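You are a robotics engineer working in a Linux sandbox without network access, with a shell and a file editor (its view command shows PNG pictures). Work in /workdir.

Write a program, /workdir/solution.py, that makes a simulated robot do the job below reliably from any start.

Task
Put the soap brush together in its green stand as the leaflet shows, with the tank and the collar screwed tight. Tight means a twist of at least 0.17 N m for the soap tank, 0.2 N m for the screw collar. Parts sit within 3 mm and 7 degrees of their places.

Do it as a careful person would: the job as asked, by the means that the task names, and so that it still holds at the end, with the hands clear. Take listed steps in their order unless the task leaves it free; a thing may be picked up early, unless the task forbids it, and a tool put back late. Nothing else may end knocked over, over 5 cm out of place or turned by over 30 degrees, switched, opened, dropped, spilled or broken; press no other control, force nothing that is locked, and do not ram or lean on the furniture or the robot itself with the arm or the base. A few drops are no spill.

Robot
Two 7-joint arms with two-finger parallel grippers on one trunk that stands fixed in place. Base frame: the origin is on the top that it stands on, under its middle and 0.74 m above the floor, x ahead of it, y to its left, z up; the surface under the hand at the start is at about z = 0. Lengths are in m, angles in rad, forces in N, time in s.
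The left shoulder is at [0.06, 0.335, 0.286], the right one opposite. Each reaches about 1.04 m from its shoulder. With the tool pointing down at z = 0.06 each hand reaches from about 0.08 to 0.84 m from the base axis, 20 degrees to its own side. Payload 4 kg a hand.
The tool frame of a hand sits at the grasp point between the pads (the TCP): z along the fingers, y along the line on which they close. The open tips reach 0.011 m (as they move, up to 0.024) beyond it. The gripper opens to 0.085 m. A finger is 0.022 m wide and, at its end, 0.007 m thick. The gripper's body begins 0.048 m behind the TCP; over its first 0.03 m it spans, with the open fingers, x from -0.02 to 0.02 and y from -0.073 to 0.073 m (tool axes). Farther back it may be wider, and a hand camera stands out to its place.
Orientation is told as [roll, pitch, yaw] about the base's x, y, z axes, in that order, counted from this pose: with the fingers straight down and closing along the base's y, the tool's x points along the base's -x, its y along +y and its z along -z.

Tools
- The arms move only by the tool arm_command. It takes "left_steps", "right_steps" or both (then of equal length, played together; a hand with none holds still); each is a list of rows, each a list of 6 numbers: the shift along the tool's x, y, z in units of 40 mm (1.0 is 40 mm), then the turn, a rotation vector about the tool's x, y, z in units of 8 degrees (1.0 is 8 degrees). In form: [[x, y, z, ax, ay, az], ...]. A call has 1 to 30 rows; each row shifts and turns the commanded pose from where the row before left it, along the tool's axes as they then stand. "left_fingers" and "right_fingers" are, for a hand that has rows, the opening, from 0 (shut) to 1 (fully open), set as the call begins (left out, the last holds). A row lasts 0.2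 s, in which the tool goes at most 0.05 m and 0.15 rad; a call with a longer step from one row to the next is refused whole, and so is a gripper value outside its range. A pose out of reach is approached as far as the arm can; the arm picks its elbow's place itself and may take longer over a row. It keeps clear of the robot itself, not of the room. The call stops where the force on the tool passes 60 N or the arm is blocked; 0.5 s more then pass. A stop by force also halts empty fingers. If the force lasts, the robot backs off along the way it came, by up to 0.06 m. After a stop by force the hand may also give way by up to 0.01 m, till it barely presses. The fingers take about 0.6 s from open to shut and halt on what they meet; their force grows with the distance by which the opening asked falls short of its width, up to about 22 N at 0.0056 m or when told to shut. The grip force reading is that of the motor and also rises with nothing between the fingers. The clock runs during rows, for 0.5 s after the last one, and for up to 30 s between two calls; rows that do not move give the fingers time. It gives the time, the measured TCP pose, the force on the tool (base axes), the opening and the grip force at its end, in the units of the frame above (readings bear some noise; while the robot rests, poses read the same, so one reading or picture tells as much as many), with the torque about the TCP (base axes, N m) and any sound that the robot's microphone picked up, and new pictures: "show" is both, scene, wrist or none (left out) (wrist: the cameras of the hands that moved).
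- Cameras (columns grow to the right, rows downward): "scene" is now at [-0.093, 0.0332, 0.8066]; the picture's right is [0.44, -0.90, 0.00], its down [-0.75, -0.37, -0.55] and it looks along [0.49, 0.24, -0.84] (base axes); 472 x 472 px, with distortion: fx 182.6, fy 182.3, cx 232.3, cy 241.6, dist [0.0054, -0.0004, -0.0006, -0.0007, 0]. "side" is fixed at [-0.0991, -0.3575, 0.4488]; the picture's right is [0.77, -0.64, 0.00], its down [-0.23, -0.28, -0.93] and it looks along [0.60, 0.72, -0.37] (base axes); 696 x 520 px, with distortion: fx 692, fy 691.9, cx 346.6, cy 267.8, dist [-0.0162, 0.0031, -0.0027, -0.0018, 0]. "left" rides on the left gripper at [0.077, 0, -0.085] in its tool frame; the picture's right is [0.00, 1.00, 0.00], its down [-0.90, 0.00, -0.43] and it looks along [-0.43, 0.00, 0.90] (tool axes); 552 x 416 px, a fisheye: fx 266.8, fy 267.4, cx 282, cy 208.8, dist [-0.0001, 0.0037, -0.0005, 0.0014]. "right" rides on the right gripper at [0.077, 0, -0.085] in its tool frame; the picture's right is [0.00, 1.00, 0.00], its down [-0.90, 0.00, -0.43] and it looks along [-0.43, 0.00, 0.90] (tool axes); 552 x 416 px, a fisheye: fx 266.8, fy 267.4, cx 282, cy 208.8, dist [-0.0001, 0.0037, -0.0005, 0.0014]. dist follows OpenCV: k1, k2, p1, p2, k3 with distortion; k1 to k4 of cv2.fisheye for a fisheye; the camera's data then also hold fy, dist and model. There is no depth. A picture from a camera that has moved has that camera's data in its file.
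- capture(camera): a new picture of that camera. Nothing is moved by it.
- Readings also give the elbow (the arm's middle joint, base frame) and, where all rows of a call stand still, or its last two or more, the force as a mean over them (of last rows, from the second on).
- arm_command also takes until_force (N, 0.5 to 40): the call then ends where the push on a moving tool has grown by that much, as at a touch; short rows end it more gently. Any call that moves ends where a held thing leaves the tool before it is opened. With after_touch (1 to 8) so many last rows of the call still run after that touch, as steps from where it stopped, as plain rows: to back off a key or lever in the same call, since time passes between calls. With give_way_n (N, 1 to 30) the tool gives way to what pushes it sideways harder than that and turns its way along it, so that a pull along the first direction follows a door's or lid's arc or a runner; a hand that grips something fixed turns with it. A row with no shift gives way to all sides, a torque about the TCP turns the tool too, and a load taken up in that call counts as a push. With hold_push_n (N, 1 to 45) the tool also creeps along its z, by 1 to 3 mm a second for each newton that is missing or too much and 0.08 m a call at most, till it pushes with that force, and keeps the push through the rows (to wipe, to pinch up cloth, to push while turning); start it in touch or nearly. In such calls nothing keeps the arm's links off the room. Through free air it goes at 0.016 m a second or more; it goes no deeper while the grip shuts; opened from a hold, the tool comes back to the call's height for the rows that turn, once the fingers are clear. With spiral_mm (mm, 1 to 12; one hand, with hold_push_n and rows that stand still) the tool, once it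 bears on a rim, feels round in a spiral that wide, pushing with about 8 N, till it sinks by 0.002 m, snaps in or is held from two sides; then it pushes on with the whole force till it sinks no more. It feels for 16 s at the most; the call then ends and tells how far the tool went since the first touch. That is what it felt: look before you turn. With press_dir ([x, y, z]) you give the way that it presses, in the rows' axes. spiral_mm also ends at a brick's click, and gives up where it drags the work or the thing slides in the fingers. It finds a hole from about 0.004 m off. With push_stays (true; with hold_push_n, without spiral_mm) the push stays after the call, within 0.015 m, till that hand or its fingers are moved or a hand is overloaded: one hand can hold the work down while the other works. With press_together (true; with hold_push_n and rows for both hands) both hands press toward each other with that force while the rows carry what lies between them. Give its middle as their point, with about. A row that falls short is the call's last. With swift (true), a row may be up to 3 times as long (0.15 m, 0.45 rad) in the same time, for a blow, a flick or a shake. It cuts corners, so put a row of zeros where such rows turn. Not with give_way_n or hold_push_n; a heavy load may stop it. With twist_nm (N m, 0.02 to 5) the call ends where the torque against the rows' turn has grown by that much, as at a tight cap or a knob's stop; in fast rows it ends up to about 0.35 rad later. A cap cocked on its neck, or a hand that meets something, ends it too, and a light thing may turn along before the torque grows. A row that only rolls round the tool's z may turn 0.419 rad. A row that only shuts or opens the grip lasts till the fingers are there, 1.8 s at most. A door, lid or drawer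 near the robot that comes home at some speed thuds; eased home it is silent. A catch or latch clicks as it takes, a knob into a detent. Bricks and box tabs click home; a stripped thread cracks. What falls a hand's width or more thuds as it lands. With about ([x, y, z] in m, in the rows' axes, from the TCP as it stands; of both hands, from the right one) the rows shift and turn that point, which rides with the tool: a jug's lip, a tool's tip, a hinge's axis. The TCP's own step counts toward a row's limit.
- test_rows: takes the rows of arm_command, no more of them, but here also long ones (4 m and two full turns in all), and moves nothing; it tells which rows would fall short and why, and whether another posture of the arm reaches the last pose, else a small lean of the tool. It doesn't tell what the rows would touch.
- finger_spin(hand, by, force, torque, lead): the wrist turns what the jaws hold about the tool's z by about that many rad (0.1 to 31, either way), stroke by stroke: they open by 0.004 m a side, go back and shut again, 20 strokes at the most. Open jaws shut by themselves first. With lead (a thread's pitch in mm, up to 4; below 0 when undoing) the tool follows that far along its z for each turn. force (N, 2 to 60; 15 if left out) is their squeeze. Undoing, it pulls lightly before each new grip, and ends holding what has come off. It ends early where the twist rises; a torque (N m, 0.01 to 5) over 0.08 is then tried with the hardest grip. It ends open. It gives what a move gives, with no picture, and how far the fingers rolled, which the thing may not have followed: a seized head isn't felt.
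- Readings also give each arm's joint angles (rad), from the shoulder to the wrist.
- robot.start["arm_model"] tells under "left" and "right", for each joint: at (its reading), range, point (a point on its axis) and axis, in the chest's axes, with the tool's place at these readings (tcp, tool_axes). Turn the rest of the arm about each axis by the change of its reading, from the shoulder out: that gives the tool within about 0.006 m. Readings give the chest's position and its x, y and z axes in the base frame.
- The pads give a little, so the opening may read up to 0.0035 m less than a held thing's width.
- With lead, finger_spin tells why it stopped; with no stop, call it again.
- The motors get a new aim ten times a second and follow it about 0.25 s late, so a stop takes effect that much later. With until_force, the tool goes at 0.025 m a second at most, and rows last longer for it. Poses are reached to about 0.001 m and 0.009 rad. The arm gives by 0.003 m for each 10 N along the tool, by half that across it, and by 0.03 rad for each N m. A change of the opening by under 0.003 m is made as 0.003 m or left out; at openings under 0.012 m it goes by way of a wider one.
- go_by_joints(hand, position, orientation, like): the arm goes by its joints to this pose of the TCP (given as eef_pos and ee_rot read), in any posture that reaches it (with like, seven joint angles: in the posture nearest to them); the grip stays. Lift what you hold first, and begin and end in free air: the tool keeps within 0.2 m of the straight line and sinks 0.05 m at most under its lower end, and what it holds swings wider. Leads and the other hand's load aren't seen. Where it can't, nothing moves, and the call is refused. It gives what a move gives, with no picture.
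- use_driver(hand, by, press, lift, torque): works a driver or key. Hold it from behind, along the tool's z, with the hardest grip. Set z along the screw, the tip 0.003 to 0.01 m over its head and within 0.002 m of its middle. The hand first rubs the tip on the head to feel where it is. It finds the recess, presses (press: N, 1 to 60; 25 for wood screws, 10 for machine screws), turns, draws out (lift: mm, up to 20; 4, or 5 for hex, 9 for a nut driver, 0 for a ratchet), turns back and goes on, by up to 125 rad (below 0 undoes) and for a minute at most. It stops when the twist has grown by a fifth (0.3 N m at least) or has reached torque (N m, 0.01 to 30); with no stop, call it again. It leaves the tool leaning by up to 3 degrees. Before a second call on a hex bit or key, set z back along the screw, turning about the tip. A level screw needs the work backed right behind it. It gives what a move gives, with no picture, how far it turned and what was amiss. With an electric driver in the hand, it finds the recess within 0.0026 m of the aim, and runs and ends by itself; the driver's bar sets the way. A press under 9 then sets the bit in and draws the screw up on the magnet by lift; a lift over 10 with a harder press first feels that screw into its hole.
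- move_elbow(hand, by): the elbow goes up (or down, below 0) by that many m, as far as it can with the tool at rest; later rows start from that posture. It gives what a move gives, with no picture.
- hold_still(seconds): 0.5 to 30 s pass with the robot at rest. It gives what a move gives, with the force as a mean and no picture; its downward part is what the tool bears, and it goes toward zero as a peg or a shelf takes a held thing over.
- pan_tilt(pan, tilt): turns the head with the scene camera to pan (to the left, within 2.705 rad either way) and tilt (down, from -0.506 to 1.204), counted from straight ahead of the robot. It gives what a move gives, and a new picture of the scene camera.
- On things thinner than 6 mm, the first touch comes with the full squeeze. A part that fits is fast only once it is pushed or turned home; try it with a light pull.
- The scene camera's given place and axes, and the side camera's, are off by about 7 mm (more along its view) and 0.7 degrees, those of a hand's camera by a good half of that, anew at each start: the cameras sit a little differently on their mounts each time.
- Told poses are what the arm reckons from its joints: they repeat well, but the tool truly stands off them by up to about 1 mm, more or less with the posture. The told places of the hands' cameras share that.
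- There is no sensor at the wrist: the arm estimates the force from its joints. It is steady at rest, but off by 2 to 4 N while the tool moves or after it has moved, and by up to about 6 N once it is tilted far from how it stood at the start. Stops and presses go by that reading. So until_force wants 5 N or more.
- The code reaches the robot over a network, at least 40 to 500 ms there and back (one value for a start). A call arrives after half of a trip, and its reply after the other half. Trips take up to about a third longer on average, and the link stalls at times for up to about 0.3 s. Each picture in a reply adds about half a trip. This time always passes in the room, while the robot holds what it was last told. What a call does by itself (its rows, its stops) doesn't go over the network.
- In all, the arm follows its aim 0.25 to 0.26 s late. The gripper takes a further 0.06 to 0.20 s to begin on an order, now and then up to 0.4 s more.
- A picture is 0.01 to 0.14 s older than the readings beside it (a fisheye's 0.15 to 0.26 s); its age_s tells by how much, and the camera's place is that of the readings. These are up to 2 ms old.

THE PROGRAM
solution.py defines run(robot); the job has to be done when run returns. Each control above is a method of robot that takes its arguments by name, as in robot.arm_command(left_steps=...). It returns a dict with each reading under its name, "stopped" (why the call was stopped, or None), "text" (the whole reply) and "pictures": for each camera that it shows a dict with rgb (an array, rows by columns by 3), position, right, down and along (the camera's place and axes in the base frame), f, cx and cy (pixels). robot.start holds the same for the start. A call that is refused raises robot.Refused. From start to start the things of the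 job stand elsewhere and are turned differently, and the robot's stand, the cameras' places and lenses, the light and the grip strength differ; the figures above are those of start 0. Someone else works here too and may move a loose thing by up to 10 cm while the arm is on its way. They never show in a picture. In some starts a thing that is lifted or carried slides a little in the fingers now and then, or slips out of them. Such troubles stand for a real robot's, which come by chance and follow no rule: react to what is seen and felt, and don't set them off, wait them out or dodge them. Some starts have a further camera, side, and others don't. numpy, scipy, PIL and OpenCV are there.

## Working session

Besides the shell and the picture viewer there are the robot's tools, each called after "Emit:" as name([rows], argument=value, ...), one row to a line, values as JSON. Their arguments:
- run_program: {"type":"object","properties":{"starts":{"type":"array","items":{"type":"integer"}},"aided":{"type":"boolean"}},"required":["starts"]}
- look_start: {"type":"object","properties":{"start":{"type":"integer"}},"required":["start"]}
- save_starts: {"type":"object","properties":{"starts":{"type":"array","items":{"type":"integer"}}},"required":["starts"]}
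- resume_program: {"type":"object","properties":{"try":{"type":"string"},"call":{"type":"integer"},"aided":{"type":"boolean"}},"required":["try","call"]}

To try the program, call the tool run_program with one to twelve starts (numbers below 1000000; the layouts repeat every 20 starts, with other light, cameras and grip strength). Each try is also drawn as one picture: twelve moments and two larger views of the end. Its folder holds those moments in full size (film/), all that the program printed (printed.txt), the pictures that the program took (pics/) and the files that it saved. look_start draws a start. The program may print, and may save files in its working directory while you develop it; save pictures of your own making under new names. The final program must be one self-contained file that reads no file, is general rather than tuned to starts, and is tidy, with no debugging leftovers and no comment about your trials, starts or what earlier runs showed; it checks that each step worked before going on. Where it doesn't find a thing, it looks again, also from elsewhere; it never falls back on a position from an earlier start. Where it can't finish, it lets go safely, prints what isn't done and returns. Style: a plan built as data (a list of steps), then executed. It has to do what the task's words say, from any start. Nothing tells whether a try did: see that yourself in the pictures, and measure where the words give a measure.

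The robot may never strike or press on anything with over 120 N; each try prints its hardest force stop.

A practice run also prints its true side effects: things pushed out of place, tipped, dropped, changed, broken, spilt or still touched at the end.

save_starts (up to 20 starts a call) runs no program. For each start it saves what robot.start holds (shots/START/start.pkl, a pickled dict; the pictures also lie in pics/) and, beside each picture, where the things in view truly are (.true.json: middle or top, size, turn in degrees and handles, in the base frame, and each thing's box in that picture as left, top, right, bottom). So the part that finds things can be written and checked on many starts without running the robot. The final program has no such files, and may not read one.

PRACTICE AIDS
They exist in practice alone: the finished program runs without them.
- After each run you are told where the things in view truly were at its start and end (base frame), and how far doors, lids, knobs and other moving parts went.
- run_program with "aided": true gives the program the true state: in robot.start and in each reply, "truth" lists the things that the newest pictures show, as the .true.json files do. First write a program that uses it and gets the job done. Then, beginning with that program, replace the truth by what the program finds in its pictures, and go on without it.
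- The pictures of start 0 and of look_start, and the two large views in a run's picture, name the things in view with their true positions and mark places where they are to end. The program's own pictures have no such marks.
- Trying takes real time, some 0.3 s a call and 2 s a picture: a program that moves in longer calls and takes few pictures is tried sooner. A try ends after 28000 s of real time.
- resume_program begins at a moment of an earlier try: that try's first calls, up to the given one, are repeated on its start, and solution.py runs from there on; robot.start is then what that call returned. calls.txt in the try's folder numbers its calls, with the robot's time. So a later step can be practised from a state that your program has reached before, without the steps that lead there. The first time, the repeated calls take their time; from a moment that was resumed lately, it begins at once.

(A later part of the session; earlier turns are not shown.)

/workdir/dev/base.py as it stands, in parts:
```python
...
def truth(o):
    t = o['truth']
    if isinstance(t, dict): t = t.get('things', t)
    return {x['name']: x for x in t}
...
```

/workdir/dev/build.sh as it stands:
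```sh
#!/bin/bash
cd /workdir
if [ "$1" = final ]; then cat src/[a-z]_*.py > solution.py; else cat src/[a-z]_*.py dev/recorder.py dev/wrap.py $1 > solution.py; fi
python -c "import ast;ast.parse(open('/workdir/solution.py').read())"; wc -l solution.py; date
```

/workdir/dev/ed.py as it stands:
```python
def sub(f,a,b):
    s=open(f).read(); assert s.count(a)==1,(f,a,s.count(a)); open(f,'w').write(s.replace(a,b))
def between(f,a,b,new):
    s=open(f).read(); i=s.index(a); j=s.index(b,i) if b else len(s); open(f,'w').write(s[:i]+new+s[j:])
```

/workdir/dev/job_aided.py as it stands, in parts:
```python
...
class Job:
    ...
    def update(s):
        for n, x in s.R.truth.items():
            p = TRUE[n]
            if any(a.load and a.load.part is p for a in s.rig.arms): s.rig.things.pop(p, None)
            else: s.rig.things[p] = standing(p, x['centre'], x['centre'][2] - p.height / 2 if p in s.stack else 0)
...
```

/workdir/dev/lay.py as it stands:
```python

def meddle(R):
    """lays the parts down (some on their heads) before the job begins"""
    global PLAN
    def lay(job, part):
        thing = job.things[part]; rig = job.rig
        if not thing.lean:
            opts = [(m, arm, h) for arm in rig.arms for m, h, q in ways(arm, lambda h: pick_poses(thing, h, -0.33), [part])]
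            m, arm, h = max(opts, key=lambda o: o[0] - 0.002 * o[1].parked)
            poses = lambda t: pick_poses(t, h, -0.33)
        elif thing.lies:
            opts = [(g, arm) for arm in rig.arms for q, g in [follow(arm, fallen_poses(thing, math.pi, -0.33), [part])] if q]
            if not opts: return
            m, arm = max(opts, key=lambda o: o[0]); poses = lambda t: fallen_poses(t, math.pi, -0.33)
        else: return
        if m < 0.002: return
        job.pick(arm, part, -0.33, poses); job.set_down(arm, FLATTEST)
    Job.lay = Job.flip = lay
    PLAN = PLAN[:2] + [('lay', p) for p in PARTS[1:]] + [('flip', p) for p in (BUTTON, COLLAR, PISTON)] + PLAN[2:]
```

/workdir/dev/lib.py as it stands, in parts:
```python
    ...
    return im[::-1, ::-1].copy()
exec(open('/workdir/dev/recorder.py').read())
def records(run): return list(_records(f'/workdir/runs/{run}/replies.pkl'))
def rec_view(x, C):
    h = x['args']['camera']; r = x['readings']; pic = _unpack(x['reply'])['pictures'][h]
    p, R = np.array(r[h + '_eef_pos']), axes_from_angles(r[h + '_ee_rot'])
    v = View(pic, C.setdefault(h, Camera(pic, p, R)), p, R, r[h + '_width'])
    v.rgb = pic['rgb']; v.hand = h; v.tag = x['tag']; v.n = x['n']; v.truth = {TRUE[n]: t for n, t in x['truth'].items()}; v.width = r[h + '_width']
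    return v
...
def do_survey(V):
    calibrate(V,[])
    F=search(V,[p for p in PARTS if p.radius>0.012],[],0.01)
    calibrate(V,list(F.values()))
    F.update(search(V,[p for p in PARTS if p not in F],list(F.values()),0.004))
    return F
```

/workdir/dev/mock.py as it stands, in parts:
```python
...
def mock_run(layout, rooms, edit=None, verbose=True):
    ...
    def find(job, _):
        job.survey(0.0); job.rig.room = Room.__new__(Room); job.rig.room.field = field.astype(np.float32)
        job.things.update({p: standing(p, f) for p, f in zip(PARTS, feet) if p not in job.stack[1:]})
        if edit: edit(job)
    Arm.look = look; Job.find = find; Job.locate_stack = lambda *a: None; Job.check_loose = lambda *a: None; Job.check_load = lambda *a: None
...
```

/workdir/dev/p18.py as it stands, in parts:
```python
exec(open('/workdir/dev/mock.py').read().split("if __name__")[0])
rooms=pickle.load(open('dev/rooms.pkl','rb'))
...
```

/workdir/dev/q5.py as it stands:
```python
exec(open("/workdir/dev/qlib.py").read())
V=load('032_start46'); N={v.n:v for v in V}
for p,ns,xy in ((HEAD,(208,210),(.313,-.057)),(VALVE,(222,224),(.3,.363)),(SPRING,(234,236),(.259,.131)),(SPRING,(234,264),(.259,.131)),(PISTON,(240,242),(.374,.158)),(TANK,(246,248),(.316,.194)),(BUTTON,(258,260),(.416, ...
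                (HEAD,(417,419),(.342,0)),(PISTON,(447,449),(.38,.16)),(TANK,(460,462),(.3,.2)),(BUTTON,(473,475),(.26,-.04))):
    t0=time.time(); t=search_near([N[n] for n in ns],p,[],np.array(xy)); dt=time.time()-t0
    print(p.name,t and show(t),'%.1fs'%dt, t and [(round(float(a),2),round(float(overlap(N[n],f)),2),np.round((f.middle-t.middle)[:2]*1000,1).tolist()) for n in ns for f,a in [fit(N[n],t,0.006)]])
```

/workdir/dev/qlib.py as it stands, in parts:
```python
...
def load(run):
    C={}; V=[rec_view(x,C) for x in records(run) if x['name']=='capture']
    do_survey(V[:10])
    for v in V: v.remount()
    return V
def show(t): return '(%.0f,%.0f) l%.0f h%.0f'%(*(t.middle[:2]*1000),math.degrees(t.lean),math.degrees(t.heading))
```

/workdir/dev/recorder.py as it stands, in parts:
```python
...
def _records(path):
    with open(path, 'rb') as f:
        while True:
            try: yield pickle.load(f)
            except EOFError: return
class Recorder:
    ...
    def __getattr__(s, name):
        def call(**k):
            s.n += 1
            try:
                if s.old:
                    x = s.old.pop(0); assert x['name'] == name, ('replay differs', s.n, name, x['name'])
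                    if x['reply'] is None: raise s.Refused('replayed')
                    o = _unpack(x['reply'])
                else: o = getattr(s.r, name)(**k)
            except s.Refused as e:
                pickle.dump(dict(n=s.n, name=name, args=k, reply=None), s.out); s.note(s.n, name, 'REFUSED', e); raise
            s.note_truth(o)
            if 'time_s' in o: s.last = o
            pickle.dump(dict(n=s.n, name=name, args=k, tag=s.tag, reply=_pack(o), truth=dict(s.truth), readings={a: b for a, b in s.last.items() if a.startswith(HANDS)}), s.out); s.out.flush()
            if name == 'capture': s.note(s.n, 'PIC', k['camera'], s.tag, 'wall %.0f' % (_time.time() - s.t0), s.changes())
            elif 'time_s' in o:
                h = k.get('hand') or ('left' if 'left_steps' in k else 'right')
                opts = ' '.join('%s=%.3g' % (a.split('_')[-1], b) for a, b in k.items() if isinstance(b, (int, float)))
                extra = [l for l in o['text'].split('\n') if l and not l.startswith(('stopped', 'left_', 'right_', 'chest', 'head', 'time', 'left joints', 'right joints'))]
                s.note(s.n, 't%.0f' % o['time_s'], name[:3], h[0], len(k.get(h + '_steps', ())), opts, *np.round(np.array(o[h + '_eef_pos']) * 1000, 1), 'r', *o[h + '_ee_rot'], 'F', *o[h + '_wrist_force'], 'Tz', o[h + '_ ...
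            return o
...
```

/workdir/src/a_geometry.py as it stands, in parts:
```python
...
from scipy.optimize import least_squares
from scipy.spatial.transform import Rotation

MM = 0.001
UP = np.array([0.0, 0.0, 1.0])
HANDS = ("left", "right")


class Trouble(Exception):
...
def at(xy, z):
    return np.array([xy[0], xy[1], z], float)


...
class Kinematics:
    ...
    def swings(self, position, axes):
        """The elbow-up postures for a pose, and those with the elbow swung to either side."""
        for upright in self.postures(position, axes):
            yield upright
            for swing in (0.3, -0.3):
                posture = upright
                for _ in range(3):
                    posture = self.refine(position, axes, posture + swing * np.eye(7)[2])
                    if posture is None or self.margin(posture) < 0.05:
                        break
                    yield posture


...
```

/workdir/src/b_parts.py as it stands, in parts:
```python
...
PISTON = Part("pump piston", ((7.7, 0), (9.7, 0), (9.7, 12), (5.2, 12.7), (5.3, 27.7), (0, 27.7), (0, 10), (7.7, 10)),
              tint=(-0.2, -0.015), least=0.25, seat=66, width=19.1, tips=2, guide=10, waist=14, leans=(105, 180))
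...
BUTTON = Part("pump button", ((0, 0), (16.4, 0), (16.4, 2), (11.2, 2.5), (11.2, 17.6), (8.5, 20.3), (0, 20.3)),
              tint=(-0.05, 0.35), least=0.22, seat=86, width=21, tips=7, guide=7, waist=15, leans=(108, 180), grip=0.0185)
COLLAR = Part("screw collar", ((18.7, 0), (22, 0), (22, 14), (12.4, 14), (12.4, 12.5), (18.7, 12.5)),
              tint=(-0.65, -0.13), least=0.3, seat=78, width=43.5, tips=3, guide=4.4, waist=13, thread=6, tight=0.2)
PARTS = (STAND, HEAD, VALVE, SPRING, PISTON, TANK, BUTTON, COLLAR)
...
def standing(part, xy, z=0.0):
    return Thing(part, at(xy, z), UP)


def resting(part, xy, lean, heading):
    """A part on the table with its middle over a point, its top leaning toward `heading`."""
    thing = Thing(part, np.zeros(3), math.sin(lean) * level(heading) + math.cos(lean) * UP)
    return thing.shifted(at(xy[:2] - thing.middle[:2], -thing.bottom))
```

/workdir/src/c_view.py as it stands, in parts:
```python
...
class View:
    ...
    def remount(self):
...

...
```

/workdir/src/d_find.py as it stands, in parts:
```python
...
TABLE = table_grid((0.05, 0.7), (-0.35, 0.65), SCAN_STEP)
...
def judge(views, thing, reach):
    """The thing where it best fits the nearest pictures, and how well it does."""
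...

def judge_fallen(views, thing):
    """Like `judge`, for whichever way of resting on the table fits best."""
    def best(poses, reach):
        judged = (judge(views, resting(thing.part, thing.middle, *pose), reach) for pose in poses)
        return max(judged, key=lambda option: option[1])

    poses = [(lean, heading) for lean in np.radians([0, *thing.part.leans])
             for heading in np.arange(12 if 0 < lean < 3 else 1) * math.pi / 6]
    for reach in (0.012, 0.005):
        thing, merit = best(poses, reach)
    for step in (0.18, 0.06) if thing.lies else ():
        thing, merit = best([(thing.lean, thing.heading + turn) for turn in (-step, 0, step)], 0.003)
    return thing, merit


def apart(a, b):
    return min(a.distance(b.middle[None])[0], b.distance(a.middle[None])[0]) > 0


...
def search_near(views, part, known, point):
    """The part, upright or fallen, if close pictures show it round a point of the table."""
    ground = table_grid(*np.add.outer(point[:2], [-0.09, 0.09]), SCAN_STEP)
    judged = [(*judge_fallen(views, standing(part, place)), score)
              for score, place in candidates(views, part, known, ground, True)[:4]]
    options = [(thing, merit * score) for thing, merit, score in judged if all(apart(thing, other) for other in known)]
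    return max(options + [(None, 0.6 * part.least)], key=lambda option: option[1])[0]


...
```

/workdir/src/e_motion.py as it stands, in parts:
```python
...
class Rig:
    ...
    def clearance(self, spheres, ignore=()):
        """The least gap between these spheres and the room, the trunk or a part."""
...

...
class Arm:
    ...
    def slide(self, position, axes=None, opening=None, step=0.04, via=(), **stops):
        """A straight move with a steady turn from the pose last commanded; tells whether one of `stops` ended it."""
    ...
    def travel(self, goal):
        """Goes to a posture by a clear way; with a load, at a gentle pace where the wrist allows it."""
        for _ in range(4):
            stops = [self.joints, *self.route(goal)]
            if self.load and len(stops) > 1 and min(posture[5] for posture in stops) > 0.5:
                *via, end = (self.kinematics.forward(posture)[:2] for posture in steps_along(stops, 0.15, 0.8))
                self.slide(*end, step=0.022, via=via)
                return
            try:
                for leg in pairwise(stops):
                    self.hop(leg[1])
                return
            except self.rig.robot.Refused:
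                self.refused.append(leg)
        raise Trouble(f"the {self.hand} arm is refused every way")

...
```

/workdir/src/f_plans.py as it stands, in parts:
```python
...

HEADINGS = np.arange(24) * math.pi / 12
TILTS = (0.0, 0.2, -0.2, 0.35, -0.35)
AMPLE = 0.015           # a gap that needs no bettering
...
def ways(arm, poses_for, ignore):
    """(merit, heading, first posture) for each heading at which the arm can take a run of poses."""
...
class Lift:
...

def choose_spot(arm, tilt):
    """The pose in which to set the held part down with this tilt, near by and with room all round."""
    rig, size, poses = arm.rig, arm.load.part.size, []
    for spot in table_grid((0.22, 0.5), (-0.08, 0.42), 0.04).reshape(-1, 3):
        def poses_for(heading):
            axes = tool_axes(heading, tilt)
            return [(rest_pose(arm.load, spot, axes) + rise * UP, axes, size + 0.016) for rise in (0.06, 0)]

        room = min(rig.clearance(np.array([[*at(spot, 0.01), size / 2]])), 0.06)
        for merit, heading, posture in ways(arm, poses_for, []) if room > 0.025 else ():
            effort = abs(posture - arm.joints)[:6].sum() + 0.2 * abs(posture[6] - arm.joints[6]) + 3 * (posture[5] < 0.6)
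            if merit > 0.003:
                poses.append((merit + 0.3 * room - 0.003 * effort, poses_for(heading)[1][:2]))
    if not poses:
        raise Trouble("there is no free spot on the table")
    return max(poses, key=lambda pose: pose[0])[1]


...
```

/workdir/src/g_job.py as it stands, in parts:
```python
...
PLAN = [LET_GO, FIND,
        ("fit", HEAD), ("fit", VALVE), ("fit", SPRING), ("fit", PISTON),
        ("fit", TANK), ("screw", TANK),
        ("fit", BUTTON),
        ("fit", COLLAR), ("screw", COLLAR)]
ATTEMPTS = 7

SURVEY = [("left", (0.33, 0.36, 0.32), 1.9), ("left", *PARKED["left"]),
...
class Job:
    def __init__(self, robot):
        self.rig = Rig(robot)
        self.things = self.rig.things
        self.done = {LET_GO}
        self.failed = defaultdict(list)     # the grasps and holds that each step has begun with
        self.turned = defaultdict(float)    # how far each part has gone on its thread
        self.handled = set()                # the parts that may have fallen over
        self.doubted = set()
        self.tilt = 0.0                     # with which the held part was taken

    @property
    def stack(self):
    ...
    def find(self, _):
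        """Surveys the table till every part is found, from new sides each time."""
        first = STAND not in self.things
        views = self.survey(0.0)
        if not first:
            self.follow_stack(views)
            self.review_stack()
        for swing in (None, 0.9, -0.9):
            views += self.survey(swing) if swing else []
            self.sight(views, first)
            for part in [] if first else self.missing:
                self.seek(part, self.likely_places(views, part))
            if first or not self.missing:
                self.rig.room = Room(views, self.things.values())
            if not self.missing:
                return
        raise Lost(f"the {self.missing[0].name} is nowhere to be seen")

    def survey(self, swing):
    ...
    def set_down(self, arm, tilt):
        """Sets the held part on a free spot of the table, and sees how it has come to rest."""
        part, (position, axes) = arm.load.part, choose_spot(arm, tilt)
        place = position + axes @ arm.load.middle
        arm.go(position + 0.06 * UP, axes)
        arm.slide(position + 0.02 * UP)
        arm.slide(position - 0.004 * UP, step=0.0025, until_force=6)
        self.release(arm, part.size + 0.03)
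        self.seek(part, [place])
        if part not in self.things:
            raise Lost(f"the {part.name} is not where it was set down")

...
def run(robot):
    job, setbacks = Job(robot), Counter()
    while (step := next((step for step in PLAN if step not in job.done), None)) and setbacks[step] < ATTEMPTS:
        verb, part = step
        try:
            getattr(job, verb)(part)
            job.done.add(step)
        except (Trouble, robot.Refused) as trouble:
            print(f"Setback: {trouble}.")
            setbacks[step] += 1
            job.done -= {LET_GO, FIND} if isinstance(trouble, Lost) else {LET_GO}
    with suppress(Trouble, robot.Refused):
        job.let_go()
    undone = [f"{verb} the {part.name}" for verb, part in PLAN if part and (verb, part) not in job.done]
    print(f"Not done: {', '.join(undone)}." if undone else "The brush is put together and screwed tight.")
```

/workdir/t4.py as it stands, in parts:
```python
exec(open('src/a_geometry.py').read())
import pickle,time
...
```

View /workdir/dev/out.png

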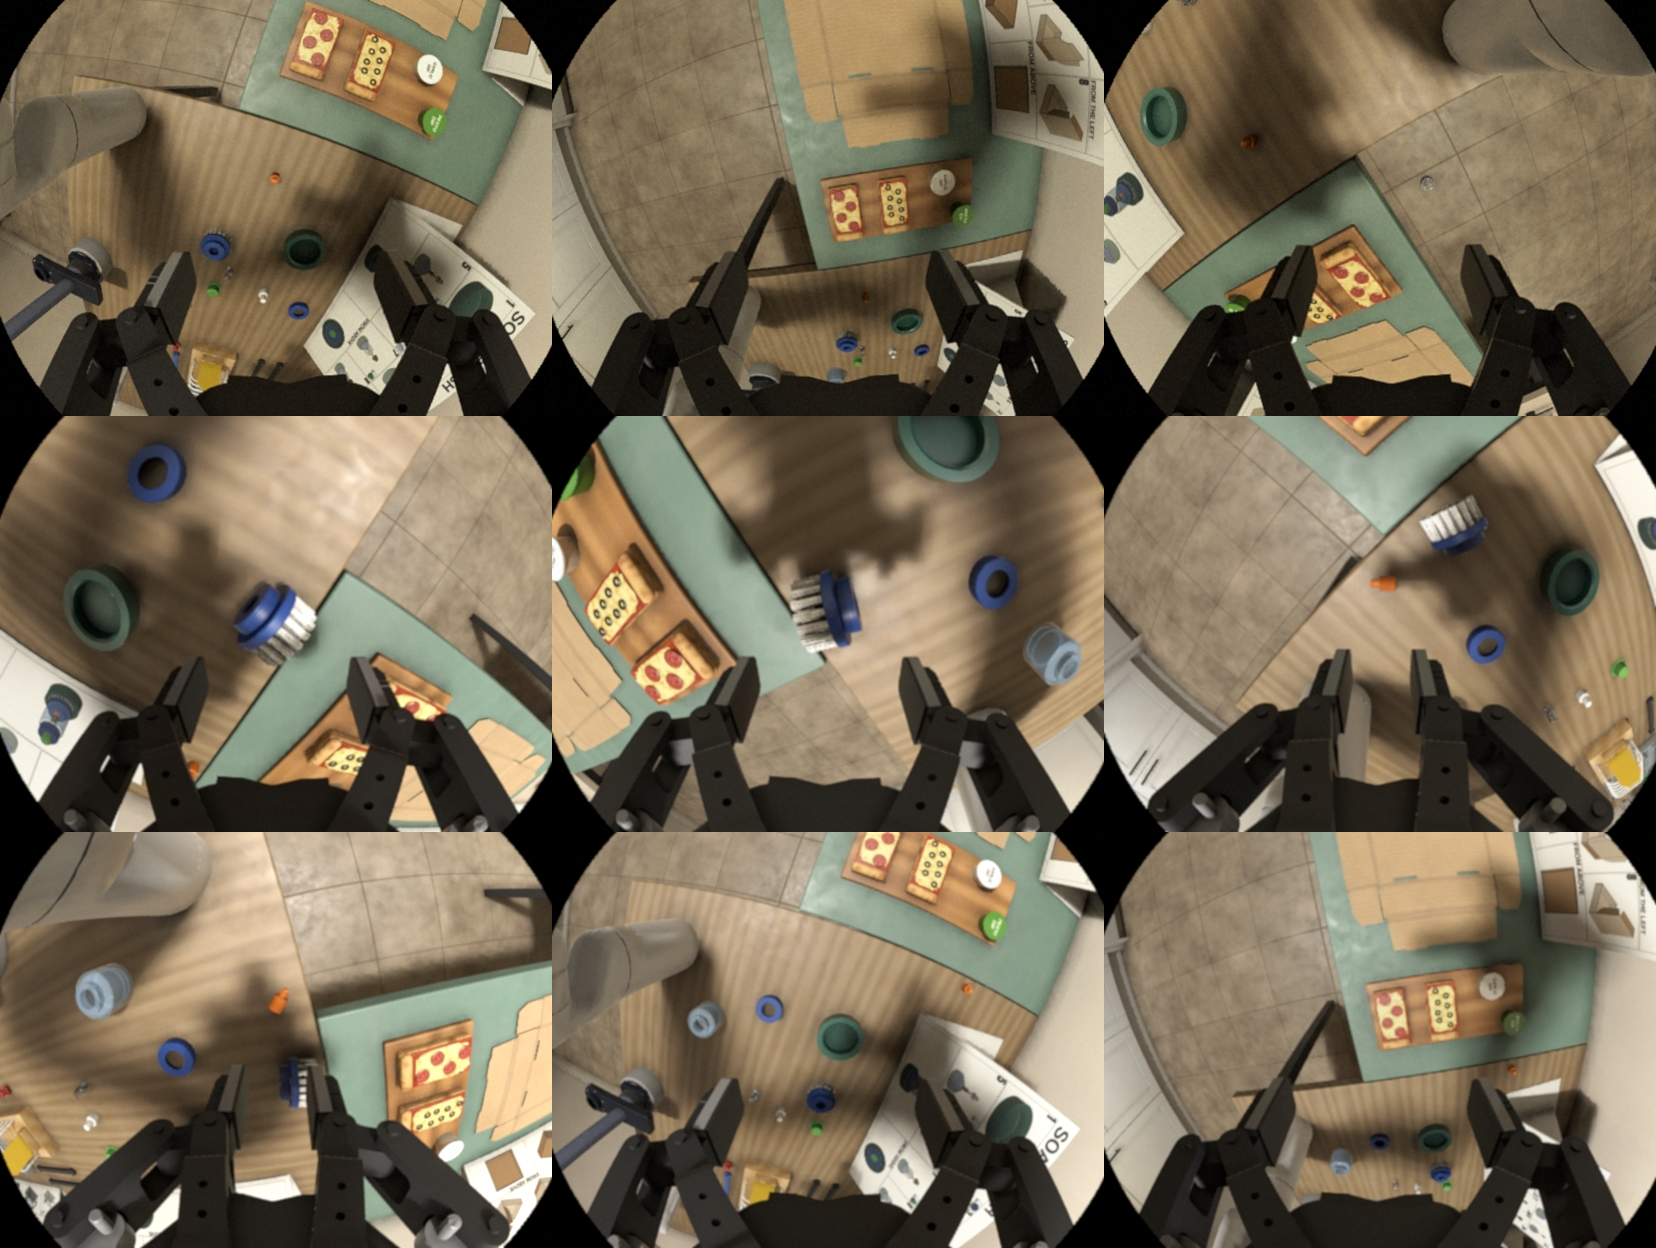

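```bash
cd /workdir && python - <<'E'
exec(open('/workdir/dev/ed.py').read())
f='src/d_find.py'
between(f,'def judge_fallen','def apart','''def judge_fallen(views, part, place):
    """Like `judge`, for whichever way of resting on the table fits best."""
    def best(place, lean, headings, reach):
        judged = (judge(views, resting(part, place, lean, heading), reach) for heading in headings)
        return max(judged, key=lambda option: option[1])

    options = []
    for lean in np.radians([0, *part.leans]):
        thing, _ = best(place, lean, HEADINGS if 0 < lean < 3 else [0], 0.012)
        for turn in (0.1, 0.04):
            thing, merit = best(thing.middle, lean, thing.heading + turn * np.arange(-1, 2), 0.002)
        options.append((thing, merit))
    return max(options, key=lambda option: option[1])


''')
sub(f,'judge_fallen(views, standing(part, place))','judge_fallen(views, part, place)')
sub('src/f_plans.py','HEADINGS = np.arange(24) * math.pi / 12\n','')
sub('src/a_geometry.py','HANDS = ("left", "right")\n','HANDS = ("left", "right")\nHEADINGS = np.arange(24) * math.pi / 12\n')
sub('src/a_geometry.py','from scipy.spatial.transform','from scipy.spatial import ConvexHull\nfrom scipy.spatial.transform')
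f='src/f_plans.py'
between(f,'def choose_spot','        def poses_for','''def choose_spot(arm, tilt, area):
    """The pose in which to set the held part down with this tilt: near by, well within the area, with room all round."""
    rig, size, poses = arm.rig, arm.load.part.size, []
    for spot in TABLE[::15, ::15].reshape(-1, 3):
''')
between(f,'        room = min(rig.clearance','    if not poses','''        depth = -(area.equations @ [*spot[:2], 1]).max()
        room = depth > 0 and min(rig.clearance(np.array([[*at(spot, 0.01), size / 2]])), 0.05)
        for merit, heading, posture in ways(arm, poses_for, []) if room > 0.015 else ():
            effort = abs(posture - arm.joints)[:6].sum() + 0.2 * abs(posture[6] - arm.joints[6]) + 3 * (posture[5] < 0.6)
            if merit > 0.002:
                poses.append((merit + 0.4 * room + 0.1 * min(depth, 0.05) - 0.003 * effort, poses_for(heading)[1][:2]))
''')
f='src/e_motion.py'
sub(f,'''            if self.load and len(stops) > 1 and min(posture[5] for posture in stops) > 0.5:
''','''            if self.load and len(stops) > 1 and all(q[5] > 0.5 and abs(q[4]) < 0.8 for q in stops):
''')
sub(f,'at a gentle pace where the wrist allows it','at a gentle pace as long as the hand points down')
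f='src/g_job.py'
sub(f,'ATTEMPTS = 7\n','ATTEMPTS = {"let_go": 6, "find": 3, "fit": 8, "screw": 6}\n')
sub(f,'''    while (step := next((step for step in PLAN if step not in job.done), None)) and setbacks[step] < ATTEMPTS:
        verb, part = step
''','''    while step := next((step for step in PLAN if step not in job.done), None):
        verb, part = step
        if setbacks[step] == ATTEMPTS[verb]:
            break
''')
sub(f,'''        self.tilt = 0.0                     # with which the held part was taken
''','''        self.tilt = 0.0                     # with which the held part was taken
        self.area = None                    # the outline of the parts' first places, which is surely table
''')
sub(f,'''            if not self.missing:
                return
''','''            if not self.missing:
                self.area = self.area or ConvexHull([thing.foot[:2] for thing in self.things.values()])
                return
''')
sub(f,'choose_spot(arm, tilt)','choose_spot(arm, tilt, self.area)')
sub(f,'''        arm.slide(position - 0.004 * UP, step=0.0025, until_force=6)
''','''        for _ in range(3):
            if arm.position[2] > position[2] + 1 * MM:
                arm.slide(position - 0.004 * UP, step=0.0025, until_force=6)
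''')
sub('dev/recorder.py',"            s.n += 1\n","            s.n += 1\n            if _time.time() - s.t0 > globals().get('CAP', 1200): raise SystemError('wall cap')\n")
sub('dev/mock.py',"        if edit: edit(job)","        job.area = ConvexHull(np.array(feet)[:, :2])\n        if edit: edit(job)")
E
cat > dev/q7.py <<'E'
exec(open("/workdir/dev/qlib.py").read())
def load_upto(run,last):
    C={}; V=[]
    for x in _records(f'/workdir/runs/{run}/replies.pkl'):
        if x['n']>last: break
        if x['name']=='capture': V.append(rec_view(x,C))
    do_survey(V[:10])
    for v in V: v.remount()
    return V
V=load_upto('033_start66',290); S=[v for v in V if v.tag.startswith('seek')]
jf=judge_fallen
def judge_fallen(*a):
    o=jf(*a); print('     ',show(o[0]),'%.2f'%o[1]); return o
for a,b in zip(S[::2],S[1::2]):
    p=[p for p in PARTS if p.name==a.tag[5:]][0]; T=b.truth[p]
    if np.linalg.norm(a.tcp[:2]-T['centre'][:2])>0.05: continue
    print(a.n,p.name,np.round(np.array(T['centre'])*1000),T['tilt'],'z',a.tcp[2],b.tcp[2]); t0=time.time()
    t=search_near([a,b],p,[],a.tcp); print('  ->',t and show(t),'%.1fs'%(time.time()-t0))
E
python dev/q7.py; python dev/q5.py | cut -c1-60
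```

```text
41 bristle head [305. 397.  27.] 87 z 0.109 0.1089
      (306,398) l90 h-105 0.40
      (223,462) l90 h84 0.06
      (351,452) l180 h-2 0.10
      (276,448) l180 h-8 0.11
  -> (306,398) l90 h-105 1.8s
77 bristle head [305. 397.  27.] 87 z 0.109 0.1088
      (305,399) l90 h-103 0.44
      (286,451) l180 h2 0.13
      (351,452) l180 h6 0.13
  -> (305,399) l90 h-103 1.5s
94 bristle head [305. 397.  27.] 87 z 0.3201 0.3399
      (306,399) l90 h-103 0.48
      (278,475) l180 h-2 0.11
  -> (306,399) l90 h-103 0.5s
119 bristle head [305. 397.  27.] 87 z 0.1092 0.1088
      (305,399) l90 h-105 0.44
      (289,448) l90 h92 0.09
      (345,452) l180 h8 0.10
  -> (305,399) l90 h-105 1.5s
141 soap valve [219. 401.   7.] 90 z 0.1696 0.1691
      (219,401) l90 h135 0.33
  -> (219,401) l90 h135 0.2s
160 pump spring [220. 123.   6.] 90 z 0.0814 0.0805
      (221,123) l90 h78 0.23
      (168,215) l90 h-107 0.08
      (148,215) l90 h-83 0.06
      (278,172) l90 h-122 0.01
  -> (221,123) l90 h78 0.6s
181 pump piston [224. -33.   9.] 105 z 0.0826 0.0823
      (224,-33) l105 h60 0.54
  -> (224,-33) l105 h60 0.3s
204 soap tank [336. -40.  26.] 90 z 0.1076 0.1071
      (336,-40) l90 h126 0.60
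  -> (336,-40) l90 h126 0.6s
260 soap valve [219. 401.   7.] 90 z 0.1693 0.1691
      (220,400) l90 h135 0.45
  -> (220,400) l90 h135 0.2s
265 pump spring [220. 123.   6.] 90 z 0.0803 0.0804
      (220,123) l90 h-105 0.22
      (222,126) l90 h-107 0.19
      (135,141) l90 h15 0.04
      (135,131) l90 h-165 0.04
  -> (220,123) l90 h-105 0.7s
269 pump piston [224. -33.   9.] 105 z 0.0822 0.082
      (224,-33) l105 h60 0.59
      (322,-25) l180 h-3 0.05
      (123,29) l105 h13 0.03
      (124,-9) l105 h-156 0.03
  -> (224,-33) l105 h60 1.0s
bristle head (314,-56) l90 h-148 0.6s [(0.67, 0.93, [-0.4, -
soap valve (301,363) l90 h118 0.2s [(0.51, 0.89, [-1.6, -0.6
pump spring (258,131) l90 h-132 0.5s [(0.41, 0.49, [-0.3, -0
pump spring (258,130) l90 h-132 0.6s [(0.41, 0.48, [-0.3, 0.
pump piston (374,159) l105 h-132 1.1s [(0.54, 0.87, [-0.2, -
soap tank (316,194) l90 h-120 1.4s [(0.65, 0.95, [0.1, 0.3])
pump button (415,78) l108 h-177 0.4s [(0.73, 0.91, [0.5, -0.
screw collar (265,96) l180 h-8 0.7s [(0.72, 0.91, [0.5, 1.3]
bristle head (342,0) l180 h-2 1.1s [(0.47, 0.88, [0.4, -0.3]
pump piston (382,161) l180 h-6 0.7s [(0.69, 0.7, [0.3, 0.0])
soap tank (299,199) l180 h-8 2.0s [(0.77, 0.93, [-0.3, 0.4])
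pump button (265,-41) l180 h-8 0.4s [(0.83, 0.94, [-0.2, 0.6
```

```bash
cd /workdir && python - <<'E'
exec(open('/workdir/dev/ed.py').read())
between('dev/lay.py','    PLAN = PLAN[:2]',None,'''    ATTEMPTS.update(lay=2, flip=2); globals()['CAP'] = 1700
    flips = (BUTTON, COLLAR, PISTON)
    PLAN = [s for verb, p in PLAN for s in ([('lay', p)] + [('flip', p)] * (p in flips)) * (verb == 'fit') + [(verb, p)]]
''')
E
dev/build.sh dev/lay.py
```

```text
1744 solution.py
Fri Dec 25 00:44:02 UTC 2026
```

Emit:
run_program(starts=[66,76], aided=true)

```text
start 66: the program ran to its end; ended at 1104 s after 524 calls; force stops 0; side effects: none; picture: runs/034_start66/film.png
truly, at the start (base frame, m): brush stand middle [0.376, 0.261, 0.011], turned -146.0 degrees; bristle head middle [0.384, 0.135, 0.019], turned 70.0 degrees; soap valve middle [0.547, 0.413, 0.013], turned 152.0 degrees; pump spring middle [0.262, 0.09, 0.013], turned -19.0 degrees; pump piston middle [0.32, 0.063, 0.014], turned 144.0 degrees; pump button middle [0.4, 0.048, 0.01], turned 111.0 degrees; soap tank middle [0.15, 0.225, 0.026], turned 86.0 degrees; screw collar middle [0.252, 0.27, 0.007], turned 9.0 degrees; olive slice middle [0.411, 0.56, 0.021], turned -90.0 degrees; garlic dip middle [0.494, 0.595, 0.024], turned -90.0 degrees; salami slice middle [0.329, 0.56, 0.021], turned -90.0 degrees; serving board middle [0.429, 0.56, 0.005], turned -90.0 degrees; pesto dip middle [0.534, 0.525, 0.024], turned -90.0 degrees; caddy divider middle [0.328, -0.143, 0.081], turned 0.0 degrees; plate hoop middle [0.328, -0.173, 0.052], turned -90.0 degrees; leaflet middle [0.599, 0.14, 0.133], turned -86.0 degrees
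truly, at the end (base frame, m): brush stand middle [0.376, 0.261, 0.011], turned -146.0 degrees; bristle head middle [0.377, 0.261, 0.025], turned -109.0 degrees; soap valve middle [0.378, 0.261, 0.047], turned -123.0 degrees; pump spring middle [0.378, 0.261, 0.063], turned -66.0 degrees; pump piston middle [0.378, 0.261, 0.08], turned 150.0 degrees; pump button middle [0.4, 0.048, 0.01], turned 111.0 degrees; soap tank middle [0.377, 0.261, 0.06], turned 14.0 degrees; screw collar middle [0.251, 0.27, 0.007], turned 9.0 degrees; plate hoop middle [0.328, -0.323, 0.052], turned -90.0 degrees; salami slice middle [0.329, 0.56, 0.021], turned -90.0 degrees; plate hoop middle [0.328, -0.293, 0.052], turned -90.0 degrees; drainer base middle [0.373, -0.525, 0.016], turned -90.0 degrees; olive slice middle [0.411, 0.56, 0.021], turned -90.0 degrees; plate hoop middle [0.328, -0.263, 0.052], turned -90.0 degrees; garlic dip middle [0.494, 0.595, 0.024], turned -90.0 degrees; serving board middle [0.429, 0.56, 0.005], turned -90.0 degrees
433 Setback: the fingers did not close on the pump button.
481 Setback: the fingers did not close on the pump button.
524 Not done: lay the pump button, flip the pump button, fit the pump button, lay the screw collar, flip the screw collar, fit the screw collar, screw the screw collar.
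524 t=1104 wall=1127

start 76: the program ran to its end; ended at 1567 s after 808 calls; force stops 0; side effects: none; picture: runs/034_start76/film.png
truly, at the start (base frame, m): brush stand middle [0.428, 0.189, 0.011], turned -76.0 degrees; bristle head middle [0.276, 0.151, 0.019], turned -173.0 degrees; soap valve middle [0.338, 0.299, 0.013], turned -56.0 degrees; pump spring middle [0.311, 0.094, 0.013], turned -35.0 degrees; pump piston middle [0.391, 0.057, 0.014], turned -125.0 degrees; pump button middle [0.29, 0.031, 0.01], turned 69.0 degrees; soap tank middle [0.217, -0.028, 0.026], turned 97.0 degrees; screw collar middle [0.476, 0.032, 0.007], turned -117.0 degrees; caddy divider middle [0.328, -0.193, 0.081], turned 0.0 degrees; plate hoop middle [0.328, -0.223, 0.052], turned -90.0 degrees; pesto dip middle [0.534, 0.475, 0.024], turned -90.0 degrees; garlic dip middle [0.494, 0.545, 0.024], turned -90.0 degrees; olive slice middle [0.411, 0.51, 0.021], turned -90.0 degrees; plate hoop middle [0.328, -0.253, 0.052], turned -90.0 degrees; serving board middle [0.429, 0.51, 0.005], turned -90.0 degrees; leaflet middle [0.632, 0.12, 0.133], turned -90.0 degrees
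truly, at the end (base frame, m): brush stand middle [0.43, 0.189, 0.011], turned -76.0 degrees; bristle head middle [0.43, 0.19, 0.025], turned -8.0 degrees; soap valve middle [0.43, 0.191, 0.047], turned 131.0 degrees; pump spring middle [0.43, 0.19, 0.063], turned 111.0 degrees; pump piston middle [0.43, 0.19, 0.08], turned 14.0 degrees; pump button middle [0.43, 0.191, 0.096], turned -120.0 degrees; soap tank middle [0.43, 0.19, 0.06], turned 74.0 degrees; screw collar middle [0.43, 0.19, 0.091], turned 56.0 degrees; leaflet middle [0.632, 0.12, 0.133], turned -90.0 degrees; plate hoop middle [0.328, -0.373, 0.052], turned -90.0 degrees; plate hoop middle [0.328, -0.343, 0.052], turned -90.0 degrees; plate hoop middle [0.328, -0.313, 0.052], turned -90.0 degrees; plate hoop middle [0.328, -0.283, 0.052], turned -90.0 degrees; pesto dip middle [0.534, 0.475, 0.024], turned -90.0 degrees; drainer base middle [0.373, -0.575, 0.016], turned -90.0 degrees; plate hoop middle [0.328, -0.253, 0.052], turned -90.0 degrees
178 Setback: the pump spring is not where it stood.
746 Setback: the screw collar does not stay upright.
809 Traceback (most recent call last):
  File "solution.py", line 1721, in run
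    try: _run(R)
         ~~~~^^^
  File "solution.py", line 1620, in run
    getattr(job, verb)(part)
    ~~~~~~~~~~~~~~~~~~^^^^^^
  File "solution.py", line 1698, in call
    return f(job, *a)
  File "solution.py", line 1523, in screw
    turner.park()
    ~~~~~~~~~~~^^
  File "solution.py", line 954, in park
    self.go(position, tool_axes(heading))
    ~~~~~~~^^^^^^^^^^^^^^^^^^^^^^^^^^^^^^
  File "solution.py", line 949, in go
    self.travel(postures[0])
    ~~~~~~~~~~~^^^^^^^^^^^^^
  File "solution.py", line 939, in travel
    self.hop(leg[1])
    ~~~~~~~~^^^^^^^^
  File "solution.py", line 923, in hop
    self.rig.readings = self.rig.robot.go_by_joints(
                        ~~~~~~~~~~~~~~~~~~~~~~~~~~~^
        hand=self.hand, position=tcp.tolist(), orientation=angles_from_axes(axes).tolist(), like=posture.tolist())
        ^^^^^^^^^^^^^^^^^^^^^^^^^^^^^^^^^^^^^^^^^^^^^^^^^^^^^^^^^^^^^^^^^^^^^^^^^^^^^^^^^^^^^^^^^^^^^^^^^^^^^^^^^^
  File "solution.py", line 1667, in call
    if _time.time() - s.t0 > globals().get('CAP', 1200): raise SystemError('wall cap')
                                                         ^^^^^^^^^^^^^^^^^^^^^^^^^^^^^
SystemError: wall cap

809 t=1566 wall=1701
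```

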